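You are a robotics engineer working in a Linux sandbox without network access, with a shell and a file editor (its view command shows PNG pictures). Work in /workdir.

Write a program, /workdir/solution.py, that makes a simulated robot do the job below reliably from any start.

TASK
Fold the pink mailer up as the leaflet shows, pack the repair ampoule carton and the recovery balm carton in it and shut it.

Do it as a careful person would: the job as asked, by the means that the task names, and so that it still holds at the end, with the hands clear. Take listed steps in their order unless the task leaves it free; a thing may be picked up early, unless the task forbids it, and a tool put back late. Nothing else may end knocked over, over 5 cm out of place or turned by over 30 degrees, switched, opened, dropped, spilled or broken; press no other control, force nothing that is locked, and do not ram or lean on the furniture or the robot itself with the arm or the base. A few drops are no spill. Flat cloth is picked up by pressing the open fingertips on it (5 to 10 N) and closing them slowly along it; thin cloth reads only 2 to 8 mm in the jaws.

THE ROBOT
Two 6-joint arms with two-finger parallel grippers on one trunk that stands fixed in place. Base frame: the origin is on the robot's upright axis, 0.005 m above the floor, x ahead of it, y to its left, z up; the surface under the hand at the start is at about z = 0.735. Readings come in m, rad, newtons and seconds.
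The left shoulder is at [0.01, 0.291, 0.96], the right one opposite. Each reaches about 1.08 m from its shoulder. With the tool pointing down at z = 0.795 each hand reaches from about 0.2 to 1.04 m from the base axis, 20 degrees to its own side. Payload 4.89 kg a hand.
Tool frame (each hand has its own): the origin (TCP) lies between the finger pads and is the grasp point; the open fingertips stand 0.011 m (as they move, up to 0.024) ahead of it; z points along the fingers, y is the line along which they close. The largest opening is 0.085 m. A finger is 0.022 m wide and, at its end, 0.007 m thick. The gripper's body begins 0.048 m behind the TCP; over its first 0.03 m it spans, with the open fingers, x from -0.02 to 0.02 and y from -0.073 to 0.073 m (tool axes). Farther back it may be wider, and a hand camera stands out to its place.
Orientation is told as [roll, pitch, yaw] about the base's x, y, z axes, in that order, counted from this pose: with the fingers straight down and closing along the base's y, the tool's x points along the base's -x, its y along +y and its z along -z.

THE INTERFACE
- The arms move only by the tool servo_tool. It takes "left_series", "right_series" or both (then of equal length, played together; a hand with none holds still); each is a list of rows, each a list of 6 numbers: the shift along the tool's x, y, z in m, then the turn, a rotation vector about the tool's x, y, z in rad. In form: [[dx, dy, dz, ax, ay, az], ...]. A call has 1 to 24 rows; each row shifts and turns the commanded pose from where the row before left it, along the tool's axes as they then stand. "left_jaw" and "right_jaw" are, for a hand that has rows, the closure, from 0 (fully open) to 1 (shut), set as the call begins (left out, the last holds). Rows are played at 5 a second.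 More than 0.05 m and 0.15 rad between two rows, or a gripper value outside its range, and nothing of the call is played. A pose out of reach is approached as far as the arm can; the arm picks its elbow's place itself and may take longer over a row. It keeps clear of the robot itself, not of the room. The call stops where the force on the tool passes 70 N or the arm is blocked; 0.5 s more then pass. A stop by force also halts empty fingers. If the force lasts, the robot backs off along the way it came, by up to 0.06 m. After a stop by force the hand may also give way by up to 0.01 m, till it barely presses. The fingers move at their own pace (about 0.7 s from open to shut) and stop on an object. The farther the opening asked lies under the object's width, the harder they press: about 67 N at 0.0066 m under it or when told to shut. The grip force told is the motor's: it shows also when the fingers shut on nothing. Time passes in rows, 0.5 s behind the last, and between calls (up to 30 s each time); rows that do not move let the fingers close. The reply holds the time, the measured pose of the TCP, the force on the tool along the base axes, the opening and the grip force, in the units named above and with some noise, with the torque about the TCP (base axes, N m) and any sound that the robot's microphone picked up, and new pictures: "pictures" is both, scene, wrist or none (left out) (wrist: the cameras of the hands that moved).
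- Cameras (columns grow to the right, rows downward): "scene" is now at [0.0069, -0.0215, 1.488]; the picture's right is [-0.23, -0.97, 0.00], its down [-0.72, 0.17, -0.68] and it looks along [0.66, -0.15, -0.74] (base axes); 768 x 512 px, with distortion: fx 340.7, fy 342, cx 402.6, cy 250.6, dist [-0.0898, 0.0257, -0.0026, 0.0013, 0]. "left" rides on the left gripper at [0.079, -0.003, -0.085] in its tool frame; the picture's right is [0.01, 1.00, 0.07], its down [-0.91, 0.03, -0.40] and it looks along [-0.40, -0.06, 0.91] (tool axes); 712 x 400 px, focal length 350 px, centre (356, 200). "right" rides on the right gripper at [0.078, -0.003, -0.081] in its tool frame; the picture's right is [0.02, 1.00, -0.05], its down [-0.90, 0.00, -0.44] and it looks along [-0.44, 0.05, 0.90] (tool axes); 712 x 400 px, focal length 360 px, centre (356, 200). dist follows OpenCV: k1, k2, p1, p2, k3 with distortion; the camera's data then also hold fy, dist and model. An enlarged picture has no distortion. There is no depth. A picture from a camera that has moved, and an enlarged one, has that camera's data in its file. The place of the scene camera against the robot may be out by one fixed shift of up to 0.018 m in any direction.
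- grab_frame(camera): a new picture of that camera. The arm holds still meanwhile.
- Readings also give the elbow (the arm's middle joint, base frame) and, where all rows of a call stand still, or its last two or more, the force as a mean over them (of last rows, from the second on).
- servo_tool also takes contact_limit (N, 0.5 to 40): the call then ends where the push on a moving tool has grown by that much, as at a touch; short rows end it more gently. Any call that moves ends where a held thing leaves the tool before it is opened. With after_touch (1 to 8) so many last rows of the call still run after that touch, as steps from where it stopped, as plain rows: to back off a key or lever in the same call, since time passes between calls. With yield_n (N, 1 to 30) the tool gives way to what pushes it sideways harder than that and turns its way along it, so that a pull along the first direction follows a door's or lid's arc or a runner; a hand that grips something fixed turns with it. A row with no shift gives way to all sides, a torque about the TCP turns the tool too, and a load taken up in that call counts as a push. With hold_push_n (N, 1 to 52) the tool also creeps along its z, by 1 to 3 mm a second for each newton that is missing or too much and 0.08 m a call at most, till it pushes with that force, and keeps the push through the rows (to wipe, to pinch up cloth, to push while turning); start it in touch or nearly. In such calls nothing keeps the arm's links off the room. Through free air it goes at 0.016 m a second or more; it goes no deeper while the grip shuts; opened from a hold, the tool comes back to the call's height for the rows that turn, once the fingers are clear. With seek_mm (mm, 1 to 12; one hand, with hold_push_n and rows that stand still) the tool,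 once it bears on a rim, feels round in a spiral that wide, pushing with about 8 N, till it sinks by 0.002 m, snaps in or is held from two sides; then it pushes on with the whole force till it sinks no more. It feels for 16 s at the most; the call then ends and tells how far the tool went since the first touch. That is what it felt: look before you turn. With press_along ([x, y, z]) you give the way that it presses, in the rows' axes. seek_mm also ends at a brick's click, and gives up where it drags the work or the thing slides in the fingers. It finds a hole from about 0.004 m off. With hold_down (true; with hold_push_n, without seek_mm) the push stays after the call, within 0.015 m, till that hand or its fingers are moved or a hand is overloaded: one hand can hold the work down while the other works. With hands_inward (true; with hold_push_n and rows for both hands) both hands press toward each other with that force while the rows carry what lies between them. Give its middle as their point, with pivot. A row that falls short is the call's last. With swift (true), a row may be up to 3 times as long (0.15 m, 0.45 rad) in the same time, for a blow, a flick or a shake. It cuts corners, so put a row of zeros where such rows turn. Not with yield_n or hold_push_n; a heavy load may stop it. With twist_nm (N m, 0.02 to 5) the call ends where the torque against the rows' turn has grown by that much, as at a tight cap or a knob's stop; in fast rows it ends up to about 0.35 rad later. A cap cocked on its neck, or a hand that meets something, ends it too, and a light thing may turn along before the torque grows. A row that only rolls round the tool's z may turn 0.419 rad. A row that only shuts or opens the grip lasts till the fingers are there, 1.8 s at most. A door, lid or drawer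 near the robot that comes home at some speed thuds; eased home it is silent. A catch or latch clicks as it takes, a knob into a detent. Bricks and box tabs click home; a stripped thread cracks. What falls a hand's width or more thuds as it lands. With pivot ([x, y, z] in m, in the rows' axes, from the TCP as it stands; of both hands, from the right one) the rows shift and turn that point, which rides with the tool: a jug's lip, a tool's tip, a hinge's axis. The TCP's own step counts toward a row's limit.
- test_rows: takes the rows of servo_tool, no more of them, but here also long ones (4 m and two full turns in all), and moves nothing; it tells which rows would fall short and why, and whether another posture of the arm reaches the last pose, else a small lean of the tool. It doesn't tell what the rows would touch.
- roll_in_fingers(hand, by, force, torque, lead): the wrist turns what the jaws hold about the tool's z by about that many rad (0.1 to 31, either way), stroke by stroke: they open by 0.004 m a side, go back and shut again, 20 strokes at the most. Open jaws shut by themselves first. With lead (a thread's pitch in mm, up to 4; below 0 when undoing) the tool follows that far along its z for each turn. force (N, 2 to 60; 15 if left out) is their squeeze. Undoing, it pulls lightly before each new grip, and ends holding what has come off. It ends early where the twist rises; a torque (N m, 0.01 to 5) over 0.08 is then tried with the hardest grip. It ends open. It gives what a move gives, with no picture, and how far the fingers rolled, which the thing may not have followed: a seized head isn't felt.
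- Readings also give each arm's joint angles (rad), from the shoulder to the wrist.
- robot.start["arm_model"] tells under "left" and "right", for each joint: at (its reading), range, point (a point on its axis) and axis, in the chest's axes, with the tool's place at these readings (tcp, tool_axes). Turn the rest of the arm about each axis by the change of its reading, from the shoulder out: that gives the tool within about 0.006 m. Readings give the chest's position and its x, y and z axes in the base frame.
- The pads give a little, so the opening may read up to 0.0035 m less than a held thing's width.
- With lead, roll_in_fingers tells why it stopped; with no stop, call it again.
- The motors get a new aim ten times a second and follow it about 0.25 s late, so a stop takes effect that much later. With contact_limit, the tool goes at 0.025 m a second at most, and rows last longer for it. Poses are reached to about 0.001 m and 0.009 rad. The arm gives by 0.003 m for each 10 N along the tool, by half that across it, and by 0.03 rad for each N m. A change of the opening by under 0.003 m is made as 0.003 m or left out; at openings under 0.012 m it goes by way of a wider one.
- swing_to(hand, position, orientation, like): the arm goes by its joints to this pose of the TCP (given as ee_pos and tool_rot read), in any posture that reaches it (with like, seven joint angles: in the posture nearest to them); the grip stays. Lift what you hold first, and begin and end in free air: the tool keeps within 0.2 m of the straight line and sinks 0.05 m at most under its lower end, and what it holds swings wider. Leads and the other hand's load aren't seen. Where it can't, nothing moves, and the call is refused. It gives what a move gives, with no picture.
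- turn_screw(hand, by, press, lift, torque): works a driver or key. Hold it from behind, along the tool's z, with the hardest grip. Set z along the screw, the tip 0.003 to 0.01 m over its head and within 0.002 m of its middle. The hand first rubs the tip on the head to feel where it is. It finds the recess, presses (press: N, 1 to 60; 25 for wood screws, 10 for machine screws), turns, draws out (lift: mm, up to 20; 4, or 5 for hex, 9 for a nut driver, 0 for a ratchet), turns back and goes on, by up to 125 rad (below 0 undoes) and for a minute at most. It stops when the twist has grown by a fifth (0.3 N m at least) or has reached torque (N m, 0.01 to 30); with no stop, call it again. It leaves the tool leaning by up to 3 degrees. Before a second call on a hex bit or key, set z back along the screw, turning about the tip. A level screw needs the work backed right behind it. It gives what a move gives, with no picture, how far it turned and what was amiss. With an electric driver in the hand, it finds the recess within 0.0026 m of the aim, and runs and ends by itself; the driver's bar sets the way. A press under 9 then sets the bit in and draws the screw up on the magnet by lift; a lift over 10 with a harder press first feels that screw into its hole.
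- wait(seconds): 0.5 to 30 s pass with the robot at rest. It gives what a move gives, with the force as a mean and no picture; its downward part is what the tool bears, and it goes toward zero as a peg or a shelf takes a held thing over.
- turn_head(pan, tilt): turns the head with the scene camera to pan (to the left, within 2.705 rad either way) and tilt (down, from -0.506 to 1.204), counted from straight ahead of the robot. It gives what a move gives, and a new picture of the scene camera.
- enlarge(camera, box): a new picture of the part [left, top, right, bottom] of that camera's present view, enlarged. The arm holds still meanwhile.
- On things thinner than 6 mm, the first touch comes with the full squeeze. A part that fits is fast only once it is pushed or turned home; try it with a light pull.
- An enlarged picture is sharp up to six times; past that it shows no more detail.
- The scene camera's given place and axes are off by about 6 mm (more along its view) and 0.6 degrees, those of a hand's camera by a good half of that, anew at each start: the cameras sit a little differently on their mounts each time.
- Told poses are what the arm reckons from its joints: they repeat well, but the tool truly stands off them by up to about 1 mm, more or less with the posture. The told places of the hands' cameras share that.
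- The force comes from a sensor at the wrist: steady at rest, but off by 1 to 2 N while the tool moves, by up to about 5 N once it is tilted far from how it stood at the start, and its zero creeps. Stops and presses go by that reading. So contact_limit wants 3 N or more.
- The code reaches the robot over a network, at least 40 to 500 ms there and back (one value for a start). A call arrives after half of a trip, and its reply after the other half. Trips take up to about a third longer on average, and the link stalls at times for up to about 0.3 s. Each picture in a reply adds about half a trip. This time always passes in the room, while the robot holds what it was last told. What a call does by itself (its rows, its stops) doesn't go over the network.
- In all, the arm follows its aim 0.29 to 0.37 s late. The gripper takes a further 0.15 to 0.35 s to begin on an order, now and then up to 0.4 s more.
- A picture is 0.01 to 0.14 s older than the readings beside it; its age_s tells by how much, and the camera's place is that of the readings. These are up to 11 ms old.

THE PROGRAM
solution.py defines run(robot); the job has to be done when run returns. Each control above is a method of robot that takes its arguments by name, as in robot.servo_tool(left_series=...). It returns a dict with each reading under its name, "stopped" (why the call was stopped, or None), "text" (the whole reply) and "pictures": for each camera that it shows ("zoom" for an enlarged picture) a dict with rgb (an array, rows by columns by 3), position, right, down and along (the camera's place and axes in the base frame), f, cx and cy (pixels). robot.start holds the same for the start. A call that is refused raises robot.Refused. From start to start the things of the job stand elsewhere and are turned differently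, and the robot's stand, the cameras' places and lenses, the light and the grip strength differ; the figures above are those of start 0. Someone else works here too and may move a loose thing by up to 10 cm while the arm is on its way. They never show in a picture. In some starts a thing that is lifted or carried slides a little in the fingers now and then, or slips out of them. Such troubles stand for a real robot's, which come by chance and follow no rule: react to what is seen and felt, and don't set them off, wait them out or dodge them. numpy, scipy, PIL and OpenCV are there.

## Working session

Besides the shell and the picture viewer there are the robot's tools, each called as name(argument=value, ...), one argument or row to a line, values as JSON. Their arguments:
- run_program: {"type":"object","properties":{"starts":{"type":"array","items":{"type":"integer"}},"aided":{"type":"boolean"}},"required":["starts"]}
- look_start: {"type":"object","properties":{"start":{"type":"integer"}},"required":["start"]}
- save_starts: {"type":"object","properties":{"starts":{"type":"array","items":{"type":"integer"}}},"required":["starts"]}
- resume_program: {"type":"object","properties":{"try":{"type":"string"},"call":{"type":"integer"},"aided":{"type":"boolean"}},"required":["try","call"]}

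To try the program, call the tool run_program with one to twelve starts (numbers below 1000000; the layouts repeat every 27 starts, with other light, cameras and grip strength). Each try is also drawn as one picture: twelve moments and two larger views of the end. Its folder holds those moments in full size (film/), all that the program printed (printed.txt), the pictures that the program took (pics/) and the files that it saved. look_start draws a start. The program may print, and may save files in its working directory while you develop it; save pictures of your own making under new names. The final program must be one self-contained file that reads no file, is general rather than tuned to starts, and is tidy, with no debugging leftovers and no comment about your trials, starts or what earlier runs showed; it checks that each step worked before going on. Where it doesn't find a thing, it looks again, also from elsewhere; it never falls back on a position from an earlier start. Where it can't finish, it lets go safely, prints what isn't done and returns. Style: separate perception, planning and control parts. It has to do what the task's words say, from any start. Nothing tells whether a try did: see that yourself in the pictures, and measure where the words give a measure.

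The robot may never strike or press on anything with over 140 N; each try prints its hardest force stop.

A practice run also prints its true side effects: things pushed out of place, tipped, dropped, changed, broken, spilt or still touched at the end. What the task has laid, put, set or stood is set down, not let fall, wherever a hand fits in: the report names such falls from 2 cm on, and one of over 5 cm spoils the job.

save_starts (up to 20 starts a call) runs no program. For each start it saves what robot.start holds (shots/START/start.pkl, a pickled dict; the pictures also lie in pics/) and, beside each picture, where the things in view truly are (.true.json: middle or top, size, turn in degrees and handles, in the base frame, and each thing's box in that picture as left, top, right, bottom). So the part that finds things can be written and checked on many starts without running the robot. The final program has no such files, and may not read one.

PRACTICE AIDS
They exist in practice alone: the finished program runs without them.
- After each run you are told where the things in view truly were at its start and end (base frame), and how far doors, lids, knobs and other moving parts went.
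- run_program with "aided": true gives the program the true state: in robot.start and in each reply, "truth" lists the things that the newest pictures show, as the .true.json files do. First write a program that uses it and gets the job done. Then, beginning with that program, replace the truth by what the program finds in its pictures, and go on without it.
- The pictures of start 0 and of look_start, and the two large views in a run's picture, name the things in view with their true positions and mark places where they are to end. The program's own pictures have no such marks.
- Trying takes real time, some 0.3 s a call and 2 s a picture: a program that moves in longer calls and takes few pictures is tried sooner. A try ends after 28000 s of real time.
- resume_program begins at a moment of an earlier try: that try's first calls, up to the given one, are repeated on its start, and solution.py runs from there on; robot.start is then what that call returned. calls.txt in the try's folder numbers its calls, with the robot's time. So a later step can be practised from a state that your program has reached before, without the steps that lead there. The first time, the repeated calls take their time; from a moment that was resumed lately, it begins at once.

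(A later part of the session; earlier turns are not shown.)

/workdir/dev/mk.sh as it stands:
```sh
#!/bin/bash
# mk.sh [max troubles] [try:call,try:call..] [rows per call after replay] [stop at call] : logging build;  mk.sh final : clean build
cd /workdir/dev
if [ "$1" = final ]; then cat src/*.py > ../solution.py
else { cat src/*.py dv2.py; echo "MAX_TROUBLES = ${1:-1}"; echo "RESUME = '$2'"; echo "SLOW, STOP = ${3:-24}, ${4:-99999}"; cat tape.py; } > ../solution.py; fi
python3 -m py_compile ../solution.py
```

run_program(
  starts=[25,56,59,40,37],
  aided=true,
)

```text
start 25: the program ran to its end; ended at 90 s after 45 calls; force stops 0; side effects: care box is still touched; picture: runs/084_start25/film.png
truly, at the start (base frame, m): pink mailer middle [0.671, -0.233, 0.734], turned -129.0 degrees; repair ampoule carton middle [0.782, 0.079, 0.742], turned -95.0 degrees; pink mailer inside top [0.674, -0.235, 0.736], turned -129.0 degrees; recovery balm carton middle [0.637, -0.527, 0.743], turned -95.0 degrees; pink mailer right inner wall middle [0.551, -0.382, 0.734], turned to 0.0 degrees (shut 90.0, open 0.0); pink mailer right wall top middle [0.573, -0.355, 0.734], turned to 0.0 degrees (shut 90.0, open 0.0); pink mailer right outer wall middle [0.594, -0.328, 0.734], turned to -0.0 degrees (shut 90.0, open 0.0); pink mailer right back ear middle [0.667, -0.372, 0.734], turned to 0.0 degrees (shut 90.0, open 0.0); pink mailer right front ear middle [0.536, -0.266, 0.734], turned to -0.0 degrees (shut 90.0, open 0.0); pink mailer right lid wing middle [0.739, -0.419, 0.734], turned to 0.0 degrees (shut 90.0, open 0.0); pink mailer left front ear middle [0.676, -0.093, 0.734], turned to -0.0 degrees (shut 90.0, open 0.0); pink mailer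 back wall middle [0.738, -0.286, 0.734], turned to -0.0 degrees (shut 90.0, open 0.0); pink mailer front wall middle [0.605, -0.179, 0.734], turned to 0.0 degrees (shut 90.0, open 0.0); pink mailer lid middle [0.803, -0.339, 0.734], turned to -0.0 degrees (shut 90.0, open 0.0); pink mailer left outer wall middle [0.748, -0.137, 0.734], turned to -0.0 degrees (shut 90.0, open 0.0); pink mailer left wall top middle [0.77, -0.11, 0.734], turned to 0.0 degrees (shut 90.0, open 0.0)
truly, at the end (base frame, m): pink mailer middle [0.61, -0.178, 0.734], turned -101.0 degrees; repair ampoule carton middle [0.782, 0.079, 0.742], turned -95.0 degrees; pink mailer inside top [0.614, -0.179, 0.736], turned -101.0 degrees; recovery balm carton middle [0.637, -0.527, 0.743], turned -95.0 degrees; pink mailer front wall middle [0.526, -0.162, 0.735], turned to 0.9 degrees (shut 90.0, open 0.0); pink mailer back wall middle [0.677, -0.191, 0.762], turned to 62.3 degrees (shut 90.0, open 0.0); pink mailer right outer wall middle [0.587, -0.298, 0.734], turned to 0.0 degrees (shut 90.0, open 0.0); pink mailer right front ear middle [0.506, -0.271, 0.735], turned to 0.0 degrees (shut 90.0, open 0.0); pink mailer right back ear middle [0.655, -0.3, 0.761], turned to 0.0 degrees (shut 90.0, open 0.0); pink mailer left outer wall middle [0.633, -0.058, 0.734], turned to 0.0 degrees (shut 90.0, open 0.0); pink mailer right wall top middle [0.58, -0.332, 0.734], turned to -0.0 degrees (shut 90.0, open 0.0); pink mailer lid middle [0.715, -0.198, 0.837], turned to 1.1 degrees (shut 90.0, open 0.0); pink mailer left front ear middle [0.549, -0.053, 0.735], turned to 0.0 degrees (shut 90.0, open 0.0); pink mailer left back ear middle [0.698, -0.082, 0.761], turned to 0.0 degrees (shut 90.0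, open 0.0); pink mailer right lid wing middle [0.695, -0.299, 0.837], turned to 0.0 degrees (shut 90.0, open 0.0); pink mailer left wall top middle [0.64, -0.023, 0.734], turned to 0.0 degrees (shut 90.0, open 0.0)
truly, parts that move: pink mailer right inner wall turns from 90 (shut) to 0 (open) degrees: 0 at the start, 0 to 0 on the way, -0 at the end; pink mailer right wall top turns from 90 (shut) to 0 (open) degrees: 0 at the start, 0 to 0 on the way, -0 at the end; pink mailer right outer wall turns from 90 (shut) to 0 (open) degrees: -0 at the start, -0 to -0 on the way, 0 at the end; pink mailer right back ear turns from 90 (shut) to 0 (open) degrees: 0 at the start, 0 to 0 on the way, 0 at the end; pink mailer right front ear turns from 90 (shut) to 0 (open) degrees: -0 at the start, -0 to -0 on the way, 0 at the end; pink mailer right lid wing turns from 90 (shut) to 0 (open) degrees: 0 at the start, 0 to 0 on the way, 0 at the end; pink mailer left front ear turns from 90 (shut) to 0 (open) degrees: -0 at the start, -0 to -0 on the way, 0 at the end; pink mailer back wall turns from 90 (shut) to 0 (open) degrees: -0 at the start, -0.4 to 103.2 on the way, 62.3 at the end

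start 56: the program ran to its end; ended at 88 s after 45 calls; force stops 0; side effects: none; picture: runs/084_start56/film.png
truly, at the start (base frame, m): pink mailer middle [0.715, -0.109, 0.75], turned -99.0 degrees; repair ampoule carton middle [0.79, 0.272, 0.758], turned -100.0 degrees; pink mailer inside top [0.719, -0.11, 0.752], turned -99.0 degrees; recovery balm carton middle [0.767, -0.42, 0.758], turned -106.0 degrees; pink mailer left inner wall middle [0.745, 0.08, 0.75], turned to 0.0 degrees (shut 90.0, open 0.0); pink mailer left wall top middle [0.739, 0.047, 0.75], turned to 0.0 degrees (shut 90.0, open 0.0); pink mailer left front ear middle [0.649, 0.014, 0.75], turned to -0.0 degrees (shut 90.0, open 0.0); pink mailer left outer wall middle [0.734, 0.012, 0.75], turned to -0.0 degrees (shut 90.0, open 0.0); pink mailer right inner wall middle [0.685, -0.298, 0.75], turned to 0.0 degrees (shut 90.0, open 0.0); blue plug middle [0.796, -0.555, 0.756], turned -77.0 degrees; blue plug middle [0.793, -0.58, 0.756], turned 82.0 degrees; yellow plug middle [0.822, -0.541, 0.756], turned 82.0 degrees; pink mailer right wall top middle [0.69, -0.264, 0.75], turned to 0.0 degrees (shut 90.0, open 0.0); red plug middle [0.849, -0.527, 0.756], turned -86.0 degrees; yellow plug middle [0.817, -0.599, 0.756], turned -75.0 degrees; pink mailer left back ear middle [0.815, -0.012, 0.75], turned to 0.0 degrees (shut 90.0, open 0.0)
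truly, at the end (base frame, m): pink mailer middle [0.631, -0.013, 0.75], turned -95.0 degrees; repair ampoule carton middle [0.79, 0.272, 0.758], turned -100.0 degrees; pink mailer inside top [0.635, -0.013, 0.752], turned -95.0 degrees; recovery balm carton middle [0.767, -0.42, 0.758], turned -106.0 degrees; pink mailer left inner wall middle [0.648, 0.178, 0.751], turned to -0.0 degrees (shut 90.0, open 0.0); pink mailer right inner wall middle [0.614, -0.203, 0.751], turned to -0.0 degrees (shut 90.0, open 0.0); pink mailer left wall top middle [0.645, 0.144, 0.751], turned to 0.0 degrees (shut 90.0, open 0.0); pink mailer right wall top middle [0.617, -0.169, 0.751], turned to 0.2 degrees (shut 90.0, open 0.0); pink mailer left outer wall middle [0.642, 0.11, 0.751], turned to 0.0 degrees (shut 90.0, open 0.0); pink mailer left front ear middle [0.557, 0.106, 0.751], turned to 0.0 degrees (shut 90.0, open 0.0); pink mailer right outer wall middle [0.621, -0.135, 0.751], turned to 0.0 degrees (shut 90.0, open 0.0); pink mailer left lid wing middle [0.746, 0.08, 0.853], turned to 0.0 degrees (shut 90.0, open 0.0); pink mailer right front ear middle [0.538, -0.116, 0.751], turned to 0.0 degrees (shut 90.0, open 0.0); pink mailer right lid wing middle [0.728, -0.124, 0.853], turned to 0.0 degrees (shut 90.0, open 0.0); pink mailer left back ear middle [0.709, 0.092, 0.777], turned to 0.0 degrees (shut 90.0, open 0.0); pink mailer right back ear middle [0.689, -0.129, 0.777], turned to 0.0 degrees (shut 90.0, open 0.0)
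truly, parts that move: pink mailer left inner wall turns from 90 (shut) to 0 (open) degrees: 0 at the start, 0 to 0 on the way, -0 at the end; pink mailer left wall top turns from 90 (shut) to 0 (open) degrees: 0 at the start, 0 to 0 on the way, 0 at the end; pink mailer left front ear turns from 90 (shut) to 0 (open) degrees: -0 at the start, -0 to -0 on the way, 0 at the end; pink mailer left outer wall turns from 90 (shut) to 0 (open) degrees: -0 at the start, -0 to -0 on the way, 0 at the end; pink mailer right inner wall turns from 90 (shut) to 0 (open) degrees: 0 at the start, 0 to 0 on the way, -0 at the end; pink mailer right wall top turns from 90 (shut) to 0 (open) degrees: 0 at the start, 0 to 0.2 on the way, 0.2 at the end; pink mailer left back ear turns from 90 (shut) to 0 (open) degrees: 0 at the start, 0 to 0 on the way, 0 at the end; pink mailer right outer wall turns from 90 (shut) to 0 (open) degrees: -0 at the start, -0 to -0 on the way, 0 at the end

start 59: the program ran to its end; ended at 94 s after 45 calls; force stops 0; side effects: care box is still touched; picture: runs/084_start59/film.png
truly, at the start (base frame, m): pink mailer middle [0.737, -0.131, 0.745], turned -77.0 degrees; repair ampoule carton middle [0.821, 0.168, 0.753], turned -122.0 degrees; pink mailer inside top [0.741, -0.13, 0.747], turned -77.0 degrees; recovery balm carton middle [0.684, -0.45, 0.753], turned -130.0 degrees; pink mailer left inner wall middle [0.696, 0.056, 0.745], turned to 0.0 degrees (shut 90.0, open 0.0); pink mailer left wall top middle [0.703, 0.023, 0.745], turned to 0.0 degrees (shut 90.0, open 0.0); pink mailer left outer wall middle [0.711, -0.011, 0.745], turned to -0.0 degrees (shut 90.0, open 0.0); pink mailer left front ear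 middle [0.631, -0.041, 0.745], turned to -0.0 degrees (shut 90.0, open 0.0); pink mailer left back ear middle [0.795, -0.004, 0.745], turned to 0.0 degrees (shut 90.0, open 0.0); pink mailer right front ear middle [0.68, -0.258, 0.745], turned to -0.0 degrees (shut 90.0, open 0.0); pink mailer front wall middle [0.654, -0.15, 0.745], turned to 0.0 degrees (shut 90.0, open 0.0); pink mailer left lid wing middle [0.881, 0.006, 0.745], turned to 0.0 degrees (shut 90.0, open 0.0); pink mailer right outer wall middle [0.764, -0.251, 0.745], turned to -0.0 degrees (shut 90.0, open 0.0); pink mailer right wall top middle [0.772, -0.285, 0.745], turned to 0.0 degrees (shut 90.0, open 0.0); pink mailer right inner wall middle [0.779, -0.318, 0.745], turned to 0.0 degrees (shut 90.0, open 0.0); pink mailer back wall middle [0.821, -0.112, 0.745], turned to -0.0 degrees (shut 90.0, open 0.0)
truly, at the end (base frame, m): pink mailer middle [0.68, -0.105, 0.745], turned -103.0 degrees; repair ampoule carton middle [0.821, 0.168, 0.753], turned -122.0 degrees; pink mailer inside top [0.684, -0.105, 0.747], turned -103.0 degrees; recovery balm carton middle [0.684, -0.45, 0.753], turned -130.0 degrees; pink mailer front wall middle [0.597, -0.085, 0.746], turned to 1.1 degrees (shut 90.0, open 0.0); pink mailer back wall middle [0.747, -0.12, 0.773], turned to 62.0 degrees (shut 90.0, open 0.0); pink mailer right outer wall middle [0.652, -0.224, 0.745], turned to 0.0 degrees (shut 90.0, open 0.0); pink mailer right front ear middle [0.573, -0.194, 0.746], turned to 0.0 degrees (shut 90.0, open 0.0); pink mailer right back ear middle [0.721, -0.228, 0.772], turned to 0.0 degrees (shut 90.0, open 0.0); pink mailer right wall top middle [0.644, -0.258, 0.745], turned to 0.0 degrees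 (shut 90.0, open 0.0); pink mailer left outer wall middle [0.707, 0.015, 0.745], turned to 0.0 degrees (shut 90.0, open 0.0); pink mailer lid middle [0.784, -0.129, 0.848], turned to 1.0 degrees (shut 90.0, open 0.0); pink mailer left front ear middle [0.623, 0.023, 0.746], turned to 0.0 degrees (shut 90.0, open 0.0); pink mailer left back ear middle [0.771, -0.011, 0.772], turned to 0.0 degrees (shut 90.0, open 0.0); pink mailer right lid wing middle [0.761, -0.229, 0.848], turned to 0.0 degrees (shut 90.0, open 0.0); pink mailer right inner wall middle [0.637, -0.291, 0.745], turned to -0.0 degrees (shut 90.0, open 0.0)
truly, parts that move: pink mailer left inner wall turns from 90 (shut) to 0 (open) degrees: 0 at the start, 0 to 0 on the way, -0 at the end; pink mailer left wall top turns from 90 (shut) to 0 (open) degrees: 0 at the start, 0 to 0.1 on the way, 0.1 at the end; pink mailer left outer wall turns from 90 (shut) to 0 (open) degrees: -0 at the start, -0 to -0 on the way, 0 at the end; pink mailer left front ear turns from 90 (shut) to 0 (open) degrees: -0 at the start, -0 to -0 on the way, 0 at the end; pink mailer left back ear turns from 90 (shut) to 0 (open) degrees: 0 at the start, 0 to 0 on the way, 0 at the end; pink mailer right front ear turns from 90 (shut) to 0 (open) degrees: -0 at the start, -0 to -0 on the way, 0 at the end; pink mailer front wall turns from 90 (shut) to 0 (open) degrees: 0 at the start, -3.2 to 1.1 on the way, 1.1 at the end; pink mailer left lid wing turns from 90 (shut) to 0 (open) degrees: 0 at the start, 0 to 0 on the way, 0 at the end

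start 40: the program ran to its end; ended at 91 s after 45 calls; force stops 0; side effects: care box is still touched; picture: runs/084_start40/film.png
truly, at the start (base frame, m): pink mailer middle [0.763, 0.004, 0.742], turned -58.0 degrees; repair ampoule carton middle [0.773, 0.303, 0.75], turned -59.0 degrees; pink mailer inside top [0.766, 0.006, 0.744], turned -58.0 degrees; recovery balm carton middle [0.871, -0.362, 0.75], turned -54.0 degrees; pink mailer left inner wall middle [0.661, 0.166, 0.742], turned to 0.0 degrees (shut 90.0, open 0.0); pink mailer left wall top middle [0.679, 0.137, 0.742], turned to 0.0 degrees (shut 90.0, open 0.0); pink mailer left outer wall middle [0.697, 0.108, 0.742], turned to -0.0 degrees (shut 90.0, open 0.0); pink mailer right front ear middle [0.751, -0.135, 0.742], turned to -0.0 degrees (shut 90.0, open 0.0); pink mailer left back ear middle [0.775, 0.143, 0.742], turned to 0.0 degrees (shut 90.0, open 0.0); pink mailer left front ear middle [0.632, 0.053, 0.742], turned to -0.0 degrees (shut 90.0, open 0.0); pink mailer right inner wall middle [0.865, -0.158, 0.742], turned to 0.0 degrees (shut 90.0, open 0.0); pink mailer left lid wing middle [0.852, 0.181, 0.742], turned to 0.0 degrees (shut 90.0, open 0.0); pink mailer right wall top middle [0.846, -0.129, 0.742], turned to 0.0 degrees (shut 90.0, open 0.0); pink mailer right outer wall middle [0.828, -0.1, 0.742], turned to -0.0 degrees (shut 90.0, open 0.0); blue plug middle [0.99, -0.483, 0.748], turned 99.0 degrees; pink mailer front wall middle [0.69, -0.042, 0.742], turned to 0.0 degrees (shut 90.0, open 0.0)
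truly, at the end (base frame, m): pink mailer middle [0.662, -0.001, 0.742], turned -78.0 degrees; repair ampoule carton middle [0.773, 0.303, 0.75], turned -59.0 degrees; pink mailer inside top [0.666, 0.0, 0.744], turned -78.0 degrees; recovery balm carton middle [0.871, -0.362, 0.75], turned -54.0 degrees; pink mailer front wall middle [0.579, -0.019, 0.743], turned to 0.9 degrees (shut 90.0, open 0.0); pink mailer back wall middle [0.729, 0.014, 0.77], turned to 62.1 degrees (shut 90.0, open 0.0); pink mailer left outer wall middle [0.636, 0.119, 0.743], turned to 0.0 degrees (shut 90.0, open 0.0); pink mailer left front ear middle [0.557, 0.09, 0.743], turned to 0.0 degrees (shut 90.0, open 0.0); pink mailer left back ear middle [0.705, 0.122, 0.769], turned to 0.0 degrees (shut 90.0, open 0.0); pink mailer right outer wall middle [0.688, -0.12, 0.743], turned to 0.0 degrees (shut 90.0, open 0.0); pink mailer left wall top middle [0.629, 0.153, 0.743], turned to 0.0 degrees (shut 90.0, open 0.0); pink mailer lid middle [0.767, 0.022, 0.845], turned to 1.0 degrees (shut 90.0, open 0.0); pink mailer right front ear middle [0.603, -0.127, 0.743], turned to 0.0 degrees (shut 90.0, open 0.0); pink mailer right back ear middle [0.752, -0.095, 0.769], turned to 0.0 degrees (shut 90.0, open 0.0); pink mailer left lid wing middle [0.745, 0.122, 0.845], turned to 0.0 degrees (shut 90.0, open 0.0); pink mailer right wall top middle [0.695, -0.155, 0.743], turned to 0.0 degrees (shut 90.0, open 0.0)
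truly, parts that move: pink mailer left inner wall turns from 90 (shut) to 0 (open) degrees: 0 at the start, 0 to 0 on the way, -0 at the end; pink mailer left wall top turns from 90 (shut) to 0 (open) degrees: 0 at the start, 0 to 0 on the way, 0 at the end; pink mailer left outer wall turns from 90 (shut) to 0 (open) degrees: -0 at the start, -0 to -0 on the way, 0 at the end; pink mailer right front ear turns from 90 (shut) to 0 (open) degrees: -0 at the start, -0 to -0 on the way, 0 at the end; pink mailer left back ear turns from 90 (shut) to 0 (open) degrees: 0 at the start, 0 to 0 on the way, 0 at the end; pink mailer left front ear turns from 90 (shut) to 0 (open) degrees: -0 at the start, -0 to -0 on the way, 0 at the end; pink mailer right inner wall turns from 90 (shut) to 0 (open) degrees: 0 at the start, 0 to 0 on the way, 0 at the end; pink mailer left lid wing turns from 90 (shut) to 0 (open) degrees: 0 at the start, 0 to 0 on the way, 0 at the end

start 37: the program ran to its end; ended at 83 s after 45 calls; force stops 0; side effects: the hand isn't clear of care box; picture: runs/084_start37/film.png
truly, at the start (base frame, m): pink mailer middle [0.757, -0.015, 0.736], turned -84.0 degrees; repair ampoule carton middle [0.885, 0.3, 0.745], turned -120.0 degrees; pink mailer inside top [0.761, -0.015, 0.738], turned -84.0 degrees; recovery balm carton middle [0.8, -0.387, 0.744], turned -98.0 degrees; pink mailer right front ear middle [0.685, -0.135, 0.736], turned to -0.0 degrees (shut 90.0, open 0.0); pink mailer left inner wall middle [0.737, 0.175, 0.736], turned to 0.0 degrees (shut 90.0, open 0.0); pink mailer right inner wall middle [0.778, -0.206, 0.736], turned to 0.0 degrees (shut 90.0, open 0.0); pink mailer right wall top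 middle [0.774, -0.172, 0.736], turned to 0.0 degrees (shut 90.0, open 0.0); pink mailer left wall top middle [0.741, 0.141, 0.736], turned to 0.0 degrees (shut 90.0, open 0.0); pink mailer right outer wall middle [0.77, -0.137, 0.736], turned to -0.0 degrees (shut 90.0, open 0.0); pink mailer front wall middle [0.673, -0.024, 0.736], turned to 0.0 degrees (shut 90.0, open 0.0); pink mailer left outer wall middle [0.744, 0.107, 0.736], turned to -0.0 degrees (shut 90.0, open 0.0); pink mailer left front ear middle [0.662, 0.087, 0.736], turned to -0.0 degrees (shut 90.0, open 0.0); pink mailer left back ear middle [0.829, 0.104, 0.736], turned to 0.0 degrees (shut 90.0, open 0.0); pink mailer right back ear middle [0.853, -0.117, 0.736], turned to 0.0 degrees (shut 90.0, open 0.0); pink mailer left lid wing middle [0.915, 0.105, 0.736], turned to 0.0 degrees (shut 90.0, open 0.0)
truly, at the end (base frame, m): pink mailer middle [0.7, 0.005, 0.736], turned -99.0 degrees; repair ampoule carton middle [0.885, 0.3, 0.745], turned -120.0 degrees; pink mailer inside top [0.704, 0.004, 0.738], turned -99.0 degrees; recovery balm carton middle [0.8, -0.387, 0.744], turned -98.0 degrees; pink mailer back wall middle [0.768, -0.006, 0.764], turned to 62.1 degrees (shut 90.0, open 0.0); pink mailer front wall middle [0.616, 0.019, 0.737], turned to 1.0 degrees (shut 90.0, open 0.0); pink mailer right outer wall middle [0.68, -0.116, 0.736], turned to 0.0 degrees (shut 90.0, open 0.0); pink mailer right back ear middle [0.749, -0.116, 0.763], turned to 0.0 degrees (shut 90.0, open 0.0); pink mailer right front ear middle [0.599, -0.091, 0.737], turned to 0.0 degrees (shut 90.0, open 0.0); pink mailer lid middle [0.806, -0.013, 0.839], turned to 1.0 degrees (shut 90.0, open 0.0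); pink mailer left outer wall middle [0.72, 0.126, 0.736], turned to 0.0 degrees (shut 90.0, open 0.0); pink mailer right wall top middle [0.675, -0.151, 0.736], turned to 0.0 degrees (shut 90.0, open 0.0); pink mailer left back ear middle [0.785, 0.103, 0.763], turned to 0.0 degrees (shut 90.0, open 0.0); pink mailer left front ear middle [0.635, 0.128, 0.737], turned to 0.0 degrees (shut 90.0, open 0.0); pink mailer right lid wing middle [0.789, -0.114, 0.839], turned to 0.0 degrees (shut 90.0, open 0.0); pink mailer left wall top middle [0.726, 0.16, 0.736], turned to 0.2 degrees (shut 90.0, open 0.0)
truly, parts that move: pink mailer right front ear turns from 90 (shut) to 0 (open) degrees: -0 at the start, -0 to -0 on the way, 0 at the end; pink mailer left inner wall turns from 90 (shut) to 0 (open) degrees: 0 at the start, 0 to 0 on the way, -0 at the end; pink mailer right inner wall turns from 90 (shut) to 0 (open) degrees: 0 at the start, 0 to 0 on the way, -0 at the end; pink mailer right wall top turns from 90 (shut) to 0 (open) degrees: 0 at the start, 0 to 0 on the way, 0 at the end; pink mailer left wall top turns from 90 (shut) to 0 (open) degrees: 0 at the start, 0 to 0.2 on the way, 0.2 at the end; pink mailer right outer wall turns from 90 (shut) to 0 (open) degrees: -0 at the start, -0 to -0 on the way, 0 at the end; pink mailer front wall turns from 90 (shut) to 0 (open) degrees: 0 at the start, -3.3 to 1 on the way, 1 at the end; pink mailer left outer wall turns from 90 (shut) to 0 (open) degrees: -0 at the start, -0 to -0 on the way, 0 at the end
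```

```bash
cd /workdir/dev; ./mk.sh final; for r in ../runs/084_*; do echo == $r; grep -E "e_back_wall:(9|11|12|13|17) |LOOK back|!" $r/log.txt | grep -v survey | cut -c1-110; done
```

```text
== ../runs/084_start25
25 se_back_wall:9 l0,0,1 w0 r2,-1,2 w0 FW=-3 @0,-4,22 y0.0 t18 
27 se_back_wall:11 l0,0,-1 w0  @0,0,9 y-0.0 t7 
28 se_back_wall:12 l0,0,-1 w0  @0,-1,8 y0.2 t6 
29 se_back_wall:13 l0,0,1 w0 FW=-0 @-1,-1,6 y0.3 t5 
38 se_back_wall:17 l0,0,-1 w0 r1,0,2 w0  @-1,-1,0 y1.0 
40 LOOK back:63 tuck:4  @0,0,0 y-0.1
== ../runs/084_start37
28 se_back_wall:9 l1,0,3 w0 r-5,2,0 w0 FW=-3 @-1,-5,25 y-0.1 t20 
30 se_back_wall:11 l1,0,0 w0  @-1,-1,9 y-0.2 t7 
31 se_back_wall:12 l1,0,1 w0  @-1,-1,8 y-0.1 t6 
32 se_back_wall:13 l1,0,2 w0 BW=4 FW=0 L=3 @-1,-1,4 y0.1 t3 
41 se_back_wall:17 l1,1,0 w0 r-5,2,0 w0  @-1,0,0 y0.2 
43 LOOK back:62  @0,-1,0 y-0.3
== ../runs/084_start40
26 se_back_wall:9 l1,0,1 w0 r-1,3,3 w0 FW=-3 @1,-7,27 y0.0 t21 
28 se_back_wall:11 r-1,3,0 w0  @1,-2,9 y0.1 t6 
29 se_back_wall:12 r-1,2,0 w0  @1,-3,8 y-0.2 t6 
30 se_back_wall:13 r-1,3,2 w0 BW=3 FW=-0 @1,-3,4 y-0.4 t3 
38 se_back_wall:17 l1,0,-1 w0 r-2,3,-1 w0  @2,-1,0 y-0.4 
40 LOOK back:62 tuck:3  @0,-1,0 y0.2
== ../runs/084_start56
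30 se_back_wall:9 l-1,-1,3 w0 r-3,2,4 w0 FW=-3 @-1,-4,22 y-0.3 t17 
32 se_back_wall:11 l-1,-1,1 w0  @-1,1,9 y-0.3 t7 
33 se_back_wall:12 l-1,-1,0 w0  @-1,0,9 y-0.2 t6 
34 se_back_wall:13 l-2,-1,2 w0 FW=-0 @-1,0,6 y-0.3 t4 
43 se_back_wall:17 l-2,-1,1 w0 r-3,1,2 w0  @-1,1,0 y-0.1 
45 LOOK back:63 tuck:3  @-1,0,0 y-0.2
== ../runs/084_start59
25 se_back_wall:9 l0,-1,3 w0 r-1,-1,0 w0 FW=-3 @-1,-6,27 y0.3 t21 
27 se_back_wall:11 l0,-1,0 w0  @-1,-1,9 y0.1 t6 
28 se_back_wall:12 l0,0,0 w0  @-2,-2,8 y0.2 t6 
29 se_back_wall:13 l0,-1,2 w0 FW=-0 @-2,-2,5 y0.3 t4 
38 se_back_wall:17 l0,0,0 w0 r-1,-1,-1 w0  @-2,-1,0 y0.6 
40 LOOK back:63 tuck:4  @-1,-1,0 y0.0
```

```bash
cd /workdir; cp -r dev/src dev/old/src_085; cp solution.py dev/old/final_085.py; sed -n 357,450p solution.py; echo ...; sed -n 798,900p solution.py; python3 -m pyflakes solution.py 2>&1 | head
```

```text
    guess = np.concatenate([np.zeros(3 + len(loose)), *cameras.values()]) / spread
    for reach in (24, 16, 10, 6, 4) if cameras else (12, 7, 4):
        place, angles, _ = unpack(guess)
        marks = [edge_marks(view, pink, place, angles, reach) for view, pink in zip(views, pinks)]
        guess = least_squares(residuals, guess, max_nfev=15, ftol=1e-4).x
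    left = np.abs(gaps(guess))
    return Fit(*unpack(guess), np.median(left) if len(left) > 30 * len(views) else np.inf)


def find_blank(view):
    """The rough place of the flat blank anywhere in front of the robot, or None."""
    ahead = shift(750, 0, 738) @ turn(Z, -90)
    overlay = Overlay(view, ahead, half=720)
    frame = overlay.best_frame(ahead, {}, range(-90, 91, 3))
    return frame if overlay.agreement(frame, {}) > 0.8 else None


def line_up_cameras(views, frame):
    """The fit of the flat blank and of the cameras' mounts, starting from the first view; or None."""
    places = [Overlay(view.mount(np.zeros(6)), frame).best_frame(frame, {}, range(-30, 31, 2)) for view in views]
    mounts = {view.camera: np.r_[(places[0] - place)[:3, 3] @ view.told[:3, :3], 0, 0, 0]
              for view, place in zip(views, places)}
    fit = fit_outline(views, places[0], {}, rough_mounts=mounts)
    agreement = np.mean([Overlay(view, fit.frame).agreement(fit.frame, {}) for view in views])
    return fit if fit.misfit < 0.8 and agreement > 0.88 else None


def find_mailer(view, frame, folds, creases):
    """The fit of the partly folded mailer near its last place, with these creases sought anew; or None."""
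    overlay = Overlay(view, frame)
    if folds.get("lid", 0) > 15:
        states = [with_lid_at(folds, lid) for lid in (5, 35, 70, 90)]
    else:
        states = [dict(folds)] + [{**folds, wall: 0} for wall in ("front", "back") if wall in creases]
    frame, folds = max(((overlay.best_frame(frame, state, range(-40, 41, 4)), state) for state in states),
                       key=lambda found: overlay.match(*found))
    for yaws in (range(-4, 5, 2), None):
        for name in creases:
            folds[name] = overlay.best_fold(frame, folds, name)
        frame = overlay.best_frame(frame, folds, yaws) if yaws else frame
    springy = [name for name in ("left outer", "right outer", "back") if 15 < folds.get(name, 0) < 80]
    if folds.get("back", 0) > 15:
        springy += ["lid", "tuck", "left wing", "right wing"]
    fit = fit_outline([view], frame, folds, sorted({*creases, *springy}))
    return fit if fit.misfit < 2.5 and overlay.agreement(fit.frame, fit.folds) > 0.6 else None


def find_table_edge(views, frame):
    """The frame on the table's front edge nearest to frame, its v into the table; or None."""
    depth, found = 280, []
    for yaw in np.arange(-125, -55, 0.5):
        across = shift(*frame[:3, 3]) @ turn(Z, yaw) @ shift(y=-depth / 2)
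        points = grid(across, 300, depth / 2, 1)[:, ::10]
        light = np.hstack([view.sample(points).mean(-1) for view in views])
        rises = np.clip(light[2:] - light[:-2], 0, 60) * (np.roll(light, 4, axis=0)[1:-1] > 0)
        strength = rises.mean(1)
        found.append((strength.max(), across @ shift(y=strength.argmax() + 1 - depth / 2)))
    strength, edge = max(found, key=lambda item: item[0])
    return edge if strength > 8 else None


def purple(red, green, blue):
    return np.minimum(red, blue) - 1.05 * green - 1.5 * np.maximum(red - blue, 0)


def light_green(red, green, blue):
    return np.minimum(green - np.maximum(red, blue), red - 0.65 * green)


CARTONS = {"repair ampoule carton": purple, "recovery balm carton": light_green}
CARTON_HEIGHT = 19.0
NEARBY, WHOLE_TABLE = (170, 170), (700, 450)

Carton = namedtuple("Carton", "frame width length")


def tint_at(view, frame, points, colour):
    return colour(*np.moveaxis(view.sample(points) / table_white(view, frame), -1, 0))


def find_carton(view, frame, colour, half=WHOLE_TABLE):
    """The largest patch of a carton's colour round a frame, as a box with its length along v; or None."""
    step = 0.5 if half == NEARBY else 2.0
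    points = grid(frame @ shift(z=CARTON_HEIGHT), *half, step)
    tint = cv2.GaussianBlur(tint_at(view, frame, points, colour), (0, 0), 1 / step)
    broad = cv2.blur(np.clip(tint, -0.05, 0.2), (int(30 / step),) * 2)
    if broad.max() < 0.025:
        return None
    mask = np.uint8(tint > 0.55 * broad.max())
    mask = cv2.morphologyEx(mask, cv2.MORPH_OPEN, np.ones((int(3 / step),) * 2))
    bridge = cv2.getStructuringElement(cv2.MORPH_ELLIPSE, (int(16 / step) + 1,) * 2)
    labels = ndimage.label(cv2.dilate(mask, bridge))[0]
    patch = points[(labels == labels.flat[broad.argmax()]) & (mask > 0)]
    if len(patch) * step ** 2 < 500:
...
    Until near the floor, the hand leans off the lid and the free end swings clear of the other carton.
    """
    free, high = carton.length - END_GRIP, height > 10
    held = shift(side * 33, SKIN - HALF_DEPTH + gap + FINGER + carton.width / 2, height + free * sin(DIP))
    attitude = turn(U, 4 * high) @ turn(Z, side * (92 + 7 * high)) @ turn(U, -DIP)
    return held @ attitude @ shift(y=free - carton.length / 2)


def ways_in(side, carton, lengthwise):
    """A carton's paths into the box, to be tried in turn: two places above the rim, then down to the floor.

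    Light pushes on the lid and on the walls line the box up on the way.
    """
    if lengthwise:
        place = partial(along_front_wall, side, carton)
        return [[place(gap, 74), place(gap, 48), place(gap, 17), place(gap - 3, 10), place(gap - 3, 3)]
                for gap in (4, 7, 1)]
    place = partial(against_back_wall, side, carton)
    return [[place(4, 72), place(push, 72), place(push, 55), place(snug, 40), place(snug, 1)]
            for push, snug in ((1, 3), (-1.5, 3), (4, 4), (8, 8))]


def way_to_box(hand, start, end, lengthwise):
    """A carton's path, low over the table until it is beside the box."""
    beside = [shift(hand * 230, -25, height) @ turn(Z, hand * 90 * lengthwise) for height in (12, 85)]
    return [start, shift(z=12) @ start, *beside, shift(0, -29, 13) @ end, shift(0, -12, 2) @ end]


# --- Lid

WING_GAP, WING_PINCH = 70.0, 10.0
TUCK_GAP, TUCK_PINCH = 50.0, 34.0
TUCK_FOLD = 116.0           # just enough to pass the front wall: the flap's spring is what keeps the lid shut
TUCK_LED = 62.0             # the lid's angle up to which the finger on the tuck flap clears the front wall


def on_lid_side(back=0.0):
    return put((57, HALF_DEPTH, 128), tool(55), TIP) @ shift(z=-back)


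def behind_wing(angle):
    point = (WING_CREASE + 40 * cos(angle) + 6 * sin(angle), HALF_DEPTH - 40 * sin(angle) + 6 * cos(angle), RIM + 50)
    return put(point, tool(65), (0, -WING_GAP / 2 - 3, finger_reach(WING_GAP) - 4))


def astride_lid(gap):
    return put((48, HALF_DEPTH + SKIN, RIM + 50), tool(65), (0, gap / 2, finger_reach(gap) - 4))


def along_lid(lean):
    return np.array([0, -sin(lean), cos(lean)])


def off_lid(lean):
    return np.array([0, cos(lean), sin(lean)])


def lid_point(lid, radius):
    return (0, HALF_DEPTH, RIM) + radius * along_lid(lid)


def on_tuck(tuck):
    return touch(lid_point(0, LID) + 45 * along_lid(tuck) + SKIN * off_lid(tuck), off_lid(tuck), tool(55, spin=0))


def behind_box(gap):
    return touch((55, HALF_DEPTH + SKIN + gap, 38), V, turn(Z, 10) @ tool(62, spin=0))


def astride_tuck(lid, front=0.0, tuck=TUCK_FOLD):
    """One fingertip on the lid. Leaning with the lid, the other holds the tuck flap folded."""
    point = lid_point(lid, LID + 35 * cos(tuck) + SKIN) + SKIN * off_lid(lid) - 30 * U
    return put(point, tool(30, front), (HEEL[0], TUCK_PINCH / 2, finger_reach(TUCK_PINCH)))


def over_tuck(lid, tuck):
    """The front fingertip rides down on the tuck flap without sliding, the other stays clear behind the lid."""
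    point = lid_point(lid, LID) + 35 * along_lid(lid + tuck) + (SKIN + max(0, PAD * cos(tuck))) * off_lid(lid + tuck)
    return put(point - 30 * U, tool(30, lid), (HEEL[0], -TUCK_GAP / 2, finger_reach(TUCK_GAP)))


def beside_box(gap, tilt=0.0):
    level = touch((HALF_WIDTH + SKIN + gap, -38, 40), U, tool(60, 14))
    return turn(U, -tilt, (0, HALF_DEPTH + SKIN, 0)) @ level


def clear_of_edge(frame, edge, margin=18.0):
    corners = apply(inverse(edge) @ frame, PANELS["floor"].outline)
    return shift(*edge[:3, 1] * max(0, margin - corners[:, 1].min())) @ frame


# ============================================================================
# Control
# ============================================================================

TOOL_AT_ZERO = np.diag([-1.0, 1.0, -1.0])
MAX_ROWS = 24


class Arms:
    """Moves both hands through poses in the base frame and keeps the newest readings."""

    def __init__(self, robot):
python3.13: No module named pyflakes
```

run_program(
  starts=[42,44,47,52,81,84,90,68,46,92],
)

```text
start 42: the program ran to its end; ended at 760 s after 304 calls; force stops 0; side effects: none; picture: runs/085_start42/film.png
truly, at the start (base frame, m): pink mailer middle [0.762, 0.089, 0.733], turned -64.0 degrees; repair ampoule carton middle [0.747, 0.401, 0.741], turned -80.0 degrees; pink mailer inside top [0.765, 0.091, 0.734], turned -64.0 degrees; recovery balm carton middle [0.867, -0.236, 0.741], turned -88.0 degrees; pink mailer left inner wall middle [0.677, 0.261, 0.733], turned to 0.0 degrees (shut 90.0, open 0.0); pink mailer left wall top middle [0.692, 0.23, 0.733], turned to 0.0 degrees (shut 90.0, open 0.0); pink mailer left front ear middle [0.637, 0.151, 0.733], turned to -0.0 degrees (shut 90.0, open 0.0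); pink mailer left outer wall middle [0.707, 0.199, 0.733], turned to -0.0 degrees (shut 90.0, open 0.0); pink mailer left back ear middle [0.788, 0.226, 0.733], turned to 0.0 degrees (shut 90.0, open 0.0); pink mailer right front ear middle [0.736, -0.048, 0.733], turned to -0.0 degrees (shut 90.0, open 0.0); pink mailer front wall middle [0.685, 0.051, 0.733], turned to 0.0 degrees (shut 90.0, open 0.0); pink mailer left lid wing middle [0.868, 0.256, 0.733], turned to 0.0 degrees (shut 90.0, open 0.0); pink mailer back wall middle [0.839, 0.127, 0.733], turned to -0.0 degrees (shut 90.0, open 0.0); pink mailer right outer wall middle [0.816, -0.021, 0.733], turned to -0.0 degrees (shut 90.0, open 0.0); pink mailer right wall top middle [0.832, -0.052, 0.733], turned to 0.0 degrees (shut 90.0, open 0.0); pink mailer right inner wall middle [0.847, -0.083, 0.733], turned to 0.0 degrees (shut 90.0, open 0.0)
truly, at the end (base frame, m): pink mailer middle [0.708, 0.018, 0.733], turned -82.0 degrees; pink mailer right wall top middle [0.72, -0.069, 0.796], turned to 93.0 degrees (shut 90.0, open 0.0); pink mailer left wall top middle [0.695, 0.105, 0.796], turned to 93.4 degrees (shut 90.0, open 0.0); pink mailer right front ear middle [0.69, -0.073, 0.763], turned to 89.5 degrees (shut 90.0, open 0.0); pink mailer left front ear middle [0.665, 0.1, 0.763], turned to 89.5 degrees (shut 90.0, open 0.0); pink mailer right outer wall middle [0.721, -0.072, 0.764], turned to 89.6 degrees (shut 90.0, open 0.0); pink mailer left outer wall middle [0.695, 0.108, 0.764], turned to 89.6 degrees (shut 90.0, open 0.0); pink mailer right inner wall middle [0.72, -0.065, 0.764], turned to 86.4 degrees (shut 90.0, open 0.0); pink mailer left inner wall middle [0.696, 0.101, 0.764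], turned to 85.9 degrees (shut 90.0, open 0.0); pink mailer right lid wing middle [0.72, -0.057, 0.77], turned to 97.7 degrees (shut 90.0, open 0.0); pink mailer left lid wing middle [0.698, 0.094, 0.77], turned to 96.8 degrees (shut 90.0, open 0.0); pink mailer lid middle [0.708, 0.018, 0.793], turned to 91.4 degrees (shut 90.0, open 0.0); blue plug middle [0.953, -0.416, 0.738], turned 94.0 degrees; pink mailer front wall middle [0.654, 0.01, 0.764], turned to 89.2 degrees (shut 90.0, open 0.0); pink mailer tuck flap middle [0.657, 0.011, 0.763], turned to 88.2 degrees (shut 90.0, open 0.0); yellow plug middle [0.976, -0.397, 0.738], turned 95.0 degrees
truly, parts that move: pink mailer left inner wall turns from 90 (shut) to 0 (open) degrees: 0 at the start, 0 to 104.2 on the way, 85.9 at the end; pink mailer left wall top turns from 90 (shut) to 0 (open) degrees: 0 at the start, 0 to 99.2 on the way, 93.4 at the end; pink mailer left front ear turns from 90 (shut) to 0 (open) degrees: -0 at the start, -0 to 142 on the way, 89.5 at the end; pink mailer left outer wall turns from 90 (shut) to 0 (open) degrees: -0 at the start, -0 to 92.8 on the way, 89.6 at the end; pink mailer left back ear turns from 90 (shut) to 0 (open) degrees: 0 at the start, 0 to 142.7 on the way, 89.5 at the end; pink mailer right front ear turns from 90 (shut) to 0 (open) degrees: -0 at the start, -0 to 143.5 on the way, 89.5 at the end; pink mailer front wall turns from 90 (shut) to 0 (open) degrees: 0 at the start, -3.2 to 90.2 on the way, 89.2 at the end; pink mailer left lid wing turns from 90 (shut) to 0 (open) degrees: 0 at the start, 0 to 170.4 on the way, 96.8 at the end
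The mailer is folded, packed and shut.

start 44: the program ran to its end; ended at 665 s after 314 calls; force stops 0; side effects: none; picture: runs/085_start44/film.png
truly, at the start (base frame, m): pink mailer middle [0.724, 0.033, 0.733], turned -50.0 degrees; repair ampoule carton middle [0.72, 0.389, 0.742], turned -77.0 degrees; pink mailer inside top [0.727, 0.035, 0.735], turned -50.0 degrees; recovery balm carton middle [0.864, -0.208, 0.742], turned -70.0 degrees; pink mailer left lid wing middle [0.788, 0.22, 0.733], turned to 0.0 degrees (shut 90.0, open 0.0); pink mailer right front ear middle [0.731, -0.107, 0.733], turned to -0.0 degrees (shut 90.0, open 0.0); pink mailer left back ear middle [0.717, 0.172, 0.733], turned to 0.0 degrees (shut 90.0, open 0.0); pink mailer left inner wall middle [0.601, 0.179, 0.733], turned to 0.0 degrees (shut 90.0, open 0.0); pink mailer left wall top middle [0.623, 0.153, 0.733], turned to 0.0 degrees (shut 90.0, open 0.0); pink mailer front wall middle [0.658, -0.022, 0.733], turned to 0.0 degrees (shut 90.0, open 0.0); pink mailer left outer wall middle [0.645, 0.127, 0.733], turned to -0.0 degrees (shut 90.0, open 0.0); pink mailer right outer wall middle [0.802, -0.061, 0.733], turned to -0.0 degrees (shut 90.0, open 0.0); pink mailer right wall top middle [0.825, -0.088, 0.733], turned to 0.0 degrees (shut 90.0, open 0.0); pink mailer right inner wall middle [0.847, -0.114, 0.733], turned to 0.0 degrees (shut 90.0, open 0.0); pink mailer lid middle [0.854, 0.141, 0.733], turned to -0.0 degrees (shut 90.0, open 0.0); pink mailer back wall middle [0.789, 0.088, 0.733], turned to -0.0 degrees (shut 90.0, open 0.0)
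truly, at the end (base frame, m): pink mailer middle [0.66, 0.012, 0.733], turned -80.0 degrees; pink mailer right wall top middle [0.676, -0.074, 0.797], turned to 86.2 degrees (shut 90.0, open 0.0); pink mailer left wall top middle [0.645, 0.099, 0.796], turned to 93.3 degrees (shut 90.0, open 0.0); pink mailer right front ear middle [0.646, -0.079, 0.764], turned to 89.5 degrees (shut 90.0, open 0.0); pink mailer right outer wall middle [0.676, -0.077, 0.765], turned to 89.6 degrees (shut 90.0, open 0.0); pink mailer left front ear middle [0.615, 0.093, 0.764], turned to 89.5 degrees (shut 90.0, open 0.0); pink mailer left outer wall middle [0.644, 0.102, 0.765], turned to 89.6 degrees (shut 90.0, open 0.0); pink mailer right inner wall middle [0.675, -0.07, 0.766], turned to 93.1 degrees (shut 90.0, open 0.0); pink mailer right lid wing middle [0.675, -0.063, 0.771], turned to 95.5 degrees (shut 90.0, open 0.0); pink mailer left inner wall middle [0.645, 0.095, 0.765], turned to 86.0 degrees (shut 90.0, open 0.0); pink mailer left lid wing middle [0.648, 0.088, 0.771], turned to 96.4 degrees (shut 90.0, open 0.0); pink mailer lid middle [0.661, 0.012, 0.794], turned to 91.4 degrees (shut 90.0, open 0.0); pink mailer front wall middle [0.607, 0.003, 0.765], turned to 89.3 degrees (shut 90.0, open 0.0); pink mailer tuck flap middle [0.61, 0.003, 0.764], turned to 88.2 degrees (shut 90.0, open 0.0); blue plug middle [0.942, -0.402, 0.739], turned 98.0 degrees; pink mailer back wall middle [0.713, 0.022, 0.765], turned to 91.1 degrees (shut 90.0, open 0.0)
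truly, parts that move: pink mailer left lid wing turns from 90 (shut) to 0 (open) degrees: 0 at the start, 0 to 168.8 on the way, 96.4 at the end; pink mailer right front ear turns from 90 (shut) to 0 (open) degrees: -0 at the start, -0 to 144.1 on the way, 89.5 at the end; pink mailer left back ear turns from 90 (shut) to 0 (open) degrees: 0 at the start, 0 to 143.8 on the way, 89.5 at the end; pink mailer left inner wall turns from 90 (shut) to 0 (open) degrees: 0 at the start, 0 to 105.4 on the way, 86 at the end; pink mailer left wall top turns from 90 (shut) to 0 (open) degrees: 0 at the start, 0 to 99.6 on the way, 93.3 at the end; pink mailer front wall turns from 90 (shut) to 0 (open) degrees: 0 at the start, -3.5 to 90.1 on the way, 89.3 at the end; pink mailer left outer wall turns from 90 (shut) to 0 (open) degrees: -0 at the start, -0 to 93.7 on the way, 89.6 at the end; pink mailer right outer wall turns from 90 (shut) to 0 (open) degrees: -0 at the start, -0 to 92.7 on the way, 89.6 at the end
The mailer is folded, packed and shut.

start 47: the program ran to its end; ended at 728 s after 323 calls; force stops 0; side effects: none; picture: runs/085_start47/film.png
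truly, at the start (base frame, m): pink mailer middle [0.763, -0.287, 0.736], turned -125.0 degrees; repair ampoule carton middle [0.841, 0.096, 0.744], turned -71.0 degrees; pink mailer inside top [0.767, -0.289, 0.738], turned -125.0 degrees; recovery balm carton middle [0.735, -0.548, 0.745], turned -113.0 degrees; pink mailer right front ear middle [0.631, -0.33, 0.736], turned to -0.0 degrees (shut 90.0, open 0.0); pink mailer right inner wall middle [0.653, -0.444, 0.736], turned to 0.0 degrees (shut 90.0, open 0.0); pink mailer right wall top middle [0.673, -0.416, 0.736], turned to 0.0 degrees (shut 90.0, open 0.0); pink mailer right outer wall middle [0.693, -0.387, 0.736], turned to -0.0 degrees (shut 90.0, open 0.0); pink mailer front wall middle [0.693, -0.238, 0.736], turned to 0.0 degrees (shut 90.0, open 0.0); pink mailer right back ear middle [0.768, -0.426, 0.736], turned to 0.0 degrees (shut 90.0, open 0.0); pink mailer left front ear middle [0.758, -0.147, 0.736], turned to -0.0 degrees (shut 90.0, open 0.0)
truly, at the end (base frame, m): pink mailer middle [0.733, -0.177, 0.736], turned -85.0 degrees; pink mailer right wall top middle [0.742, -0.264, 0.799], turned to 93.8 degrees (shut 90.0, open 0.0); pink mailer left wall top middle [0.725, -0.089, 0.799], turned to 92.9 degrees (shut 90.0, open 0.0); pink mailer right outer wall middle [0.742, -0.267, 0.768], turned to 89.6 degrees (shut 90.0, open 0.0); pink mailer left front ear middle [0.695, -0.092, 0.767], turned to 89.5 degrees (shut 90.0, open 0.0); pink mailer left outer wall middle [0.725, -0.086, 0.768], turned to 89.6 degrees (shut 90.0, open 0.0); pink mailer right inner wall middle [0.741, -0.26, 0.768], turned to 85.6 degrees (shut 90.0, open 0.0); pink mailer right lid wing middle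 [0.742, -0.253, 0.774], turned to 96.6 degrees (shut 90.0, open 0.0); pink mailer left inner wall middle [0.725, -0.093, 0.768], turned to 86.5 degrees (shut 90.0, open 0.0); pink mailer left lid wing middle [0.727, -0.099, 0.774], turned to 94.2 degrees (shut 90.0, open 0.0); blue plug middle [0.813, -0.73, 0.741], turned 73.0 degrees; yellow plug middle [0.841, -0.719, 0.741], turned 74.0 degrees; red plug middle [0.869, -0.708, 0.741], turned -89.0 degrees; pink mailer lid middle [0.734, -0.176, 0.797], turned to 91.4 degrees (shut 90.0, open 0.0); green plug middle [0.897, -0.697, 0.741], turned -97.0 degrees; blue plug middle [0.809, -0.755, 0.741], turned 72.0 degrees
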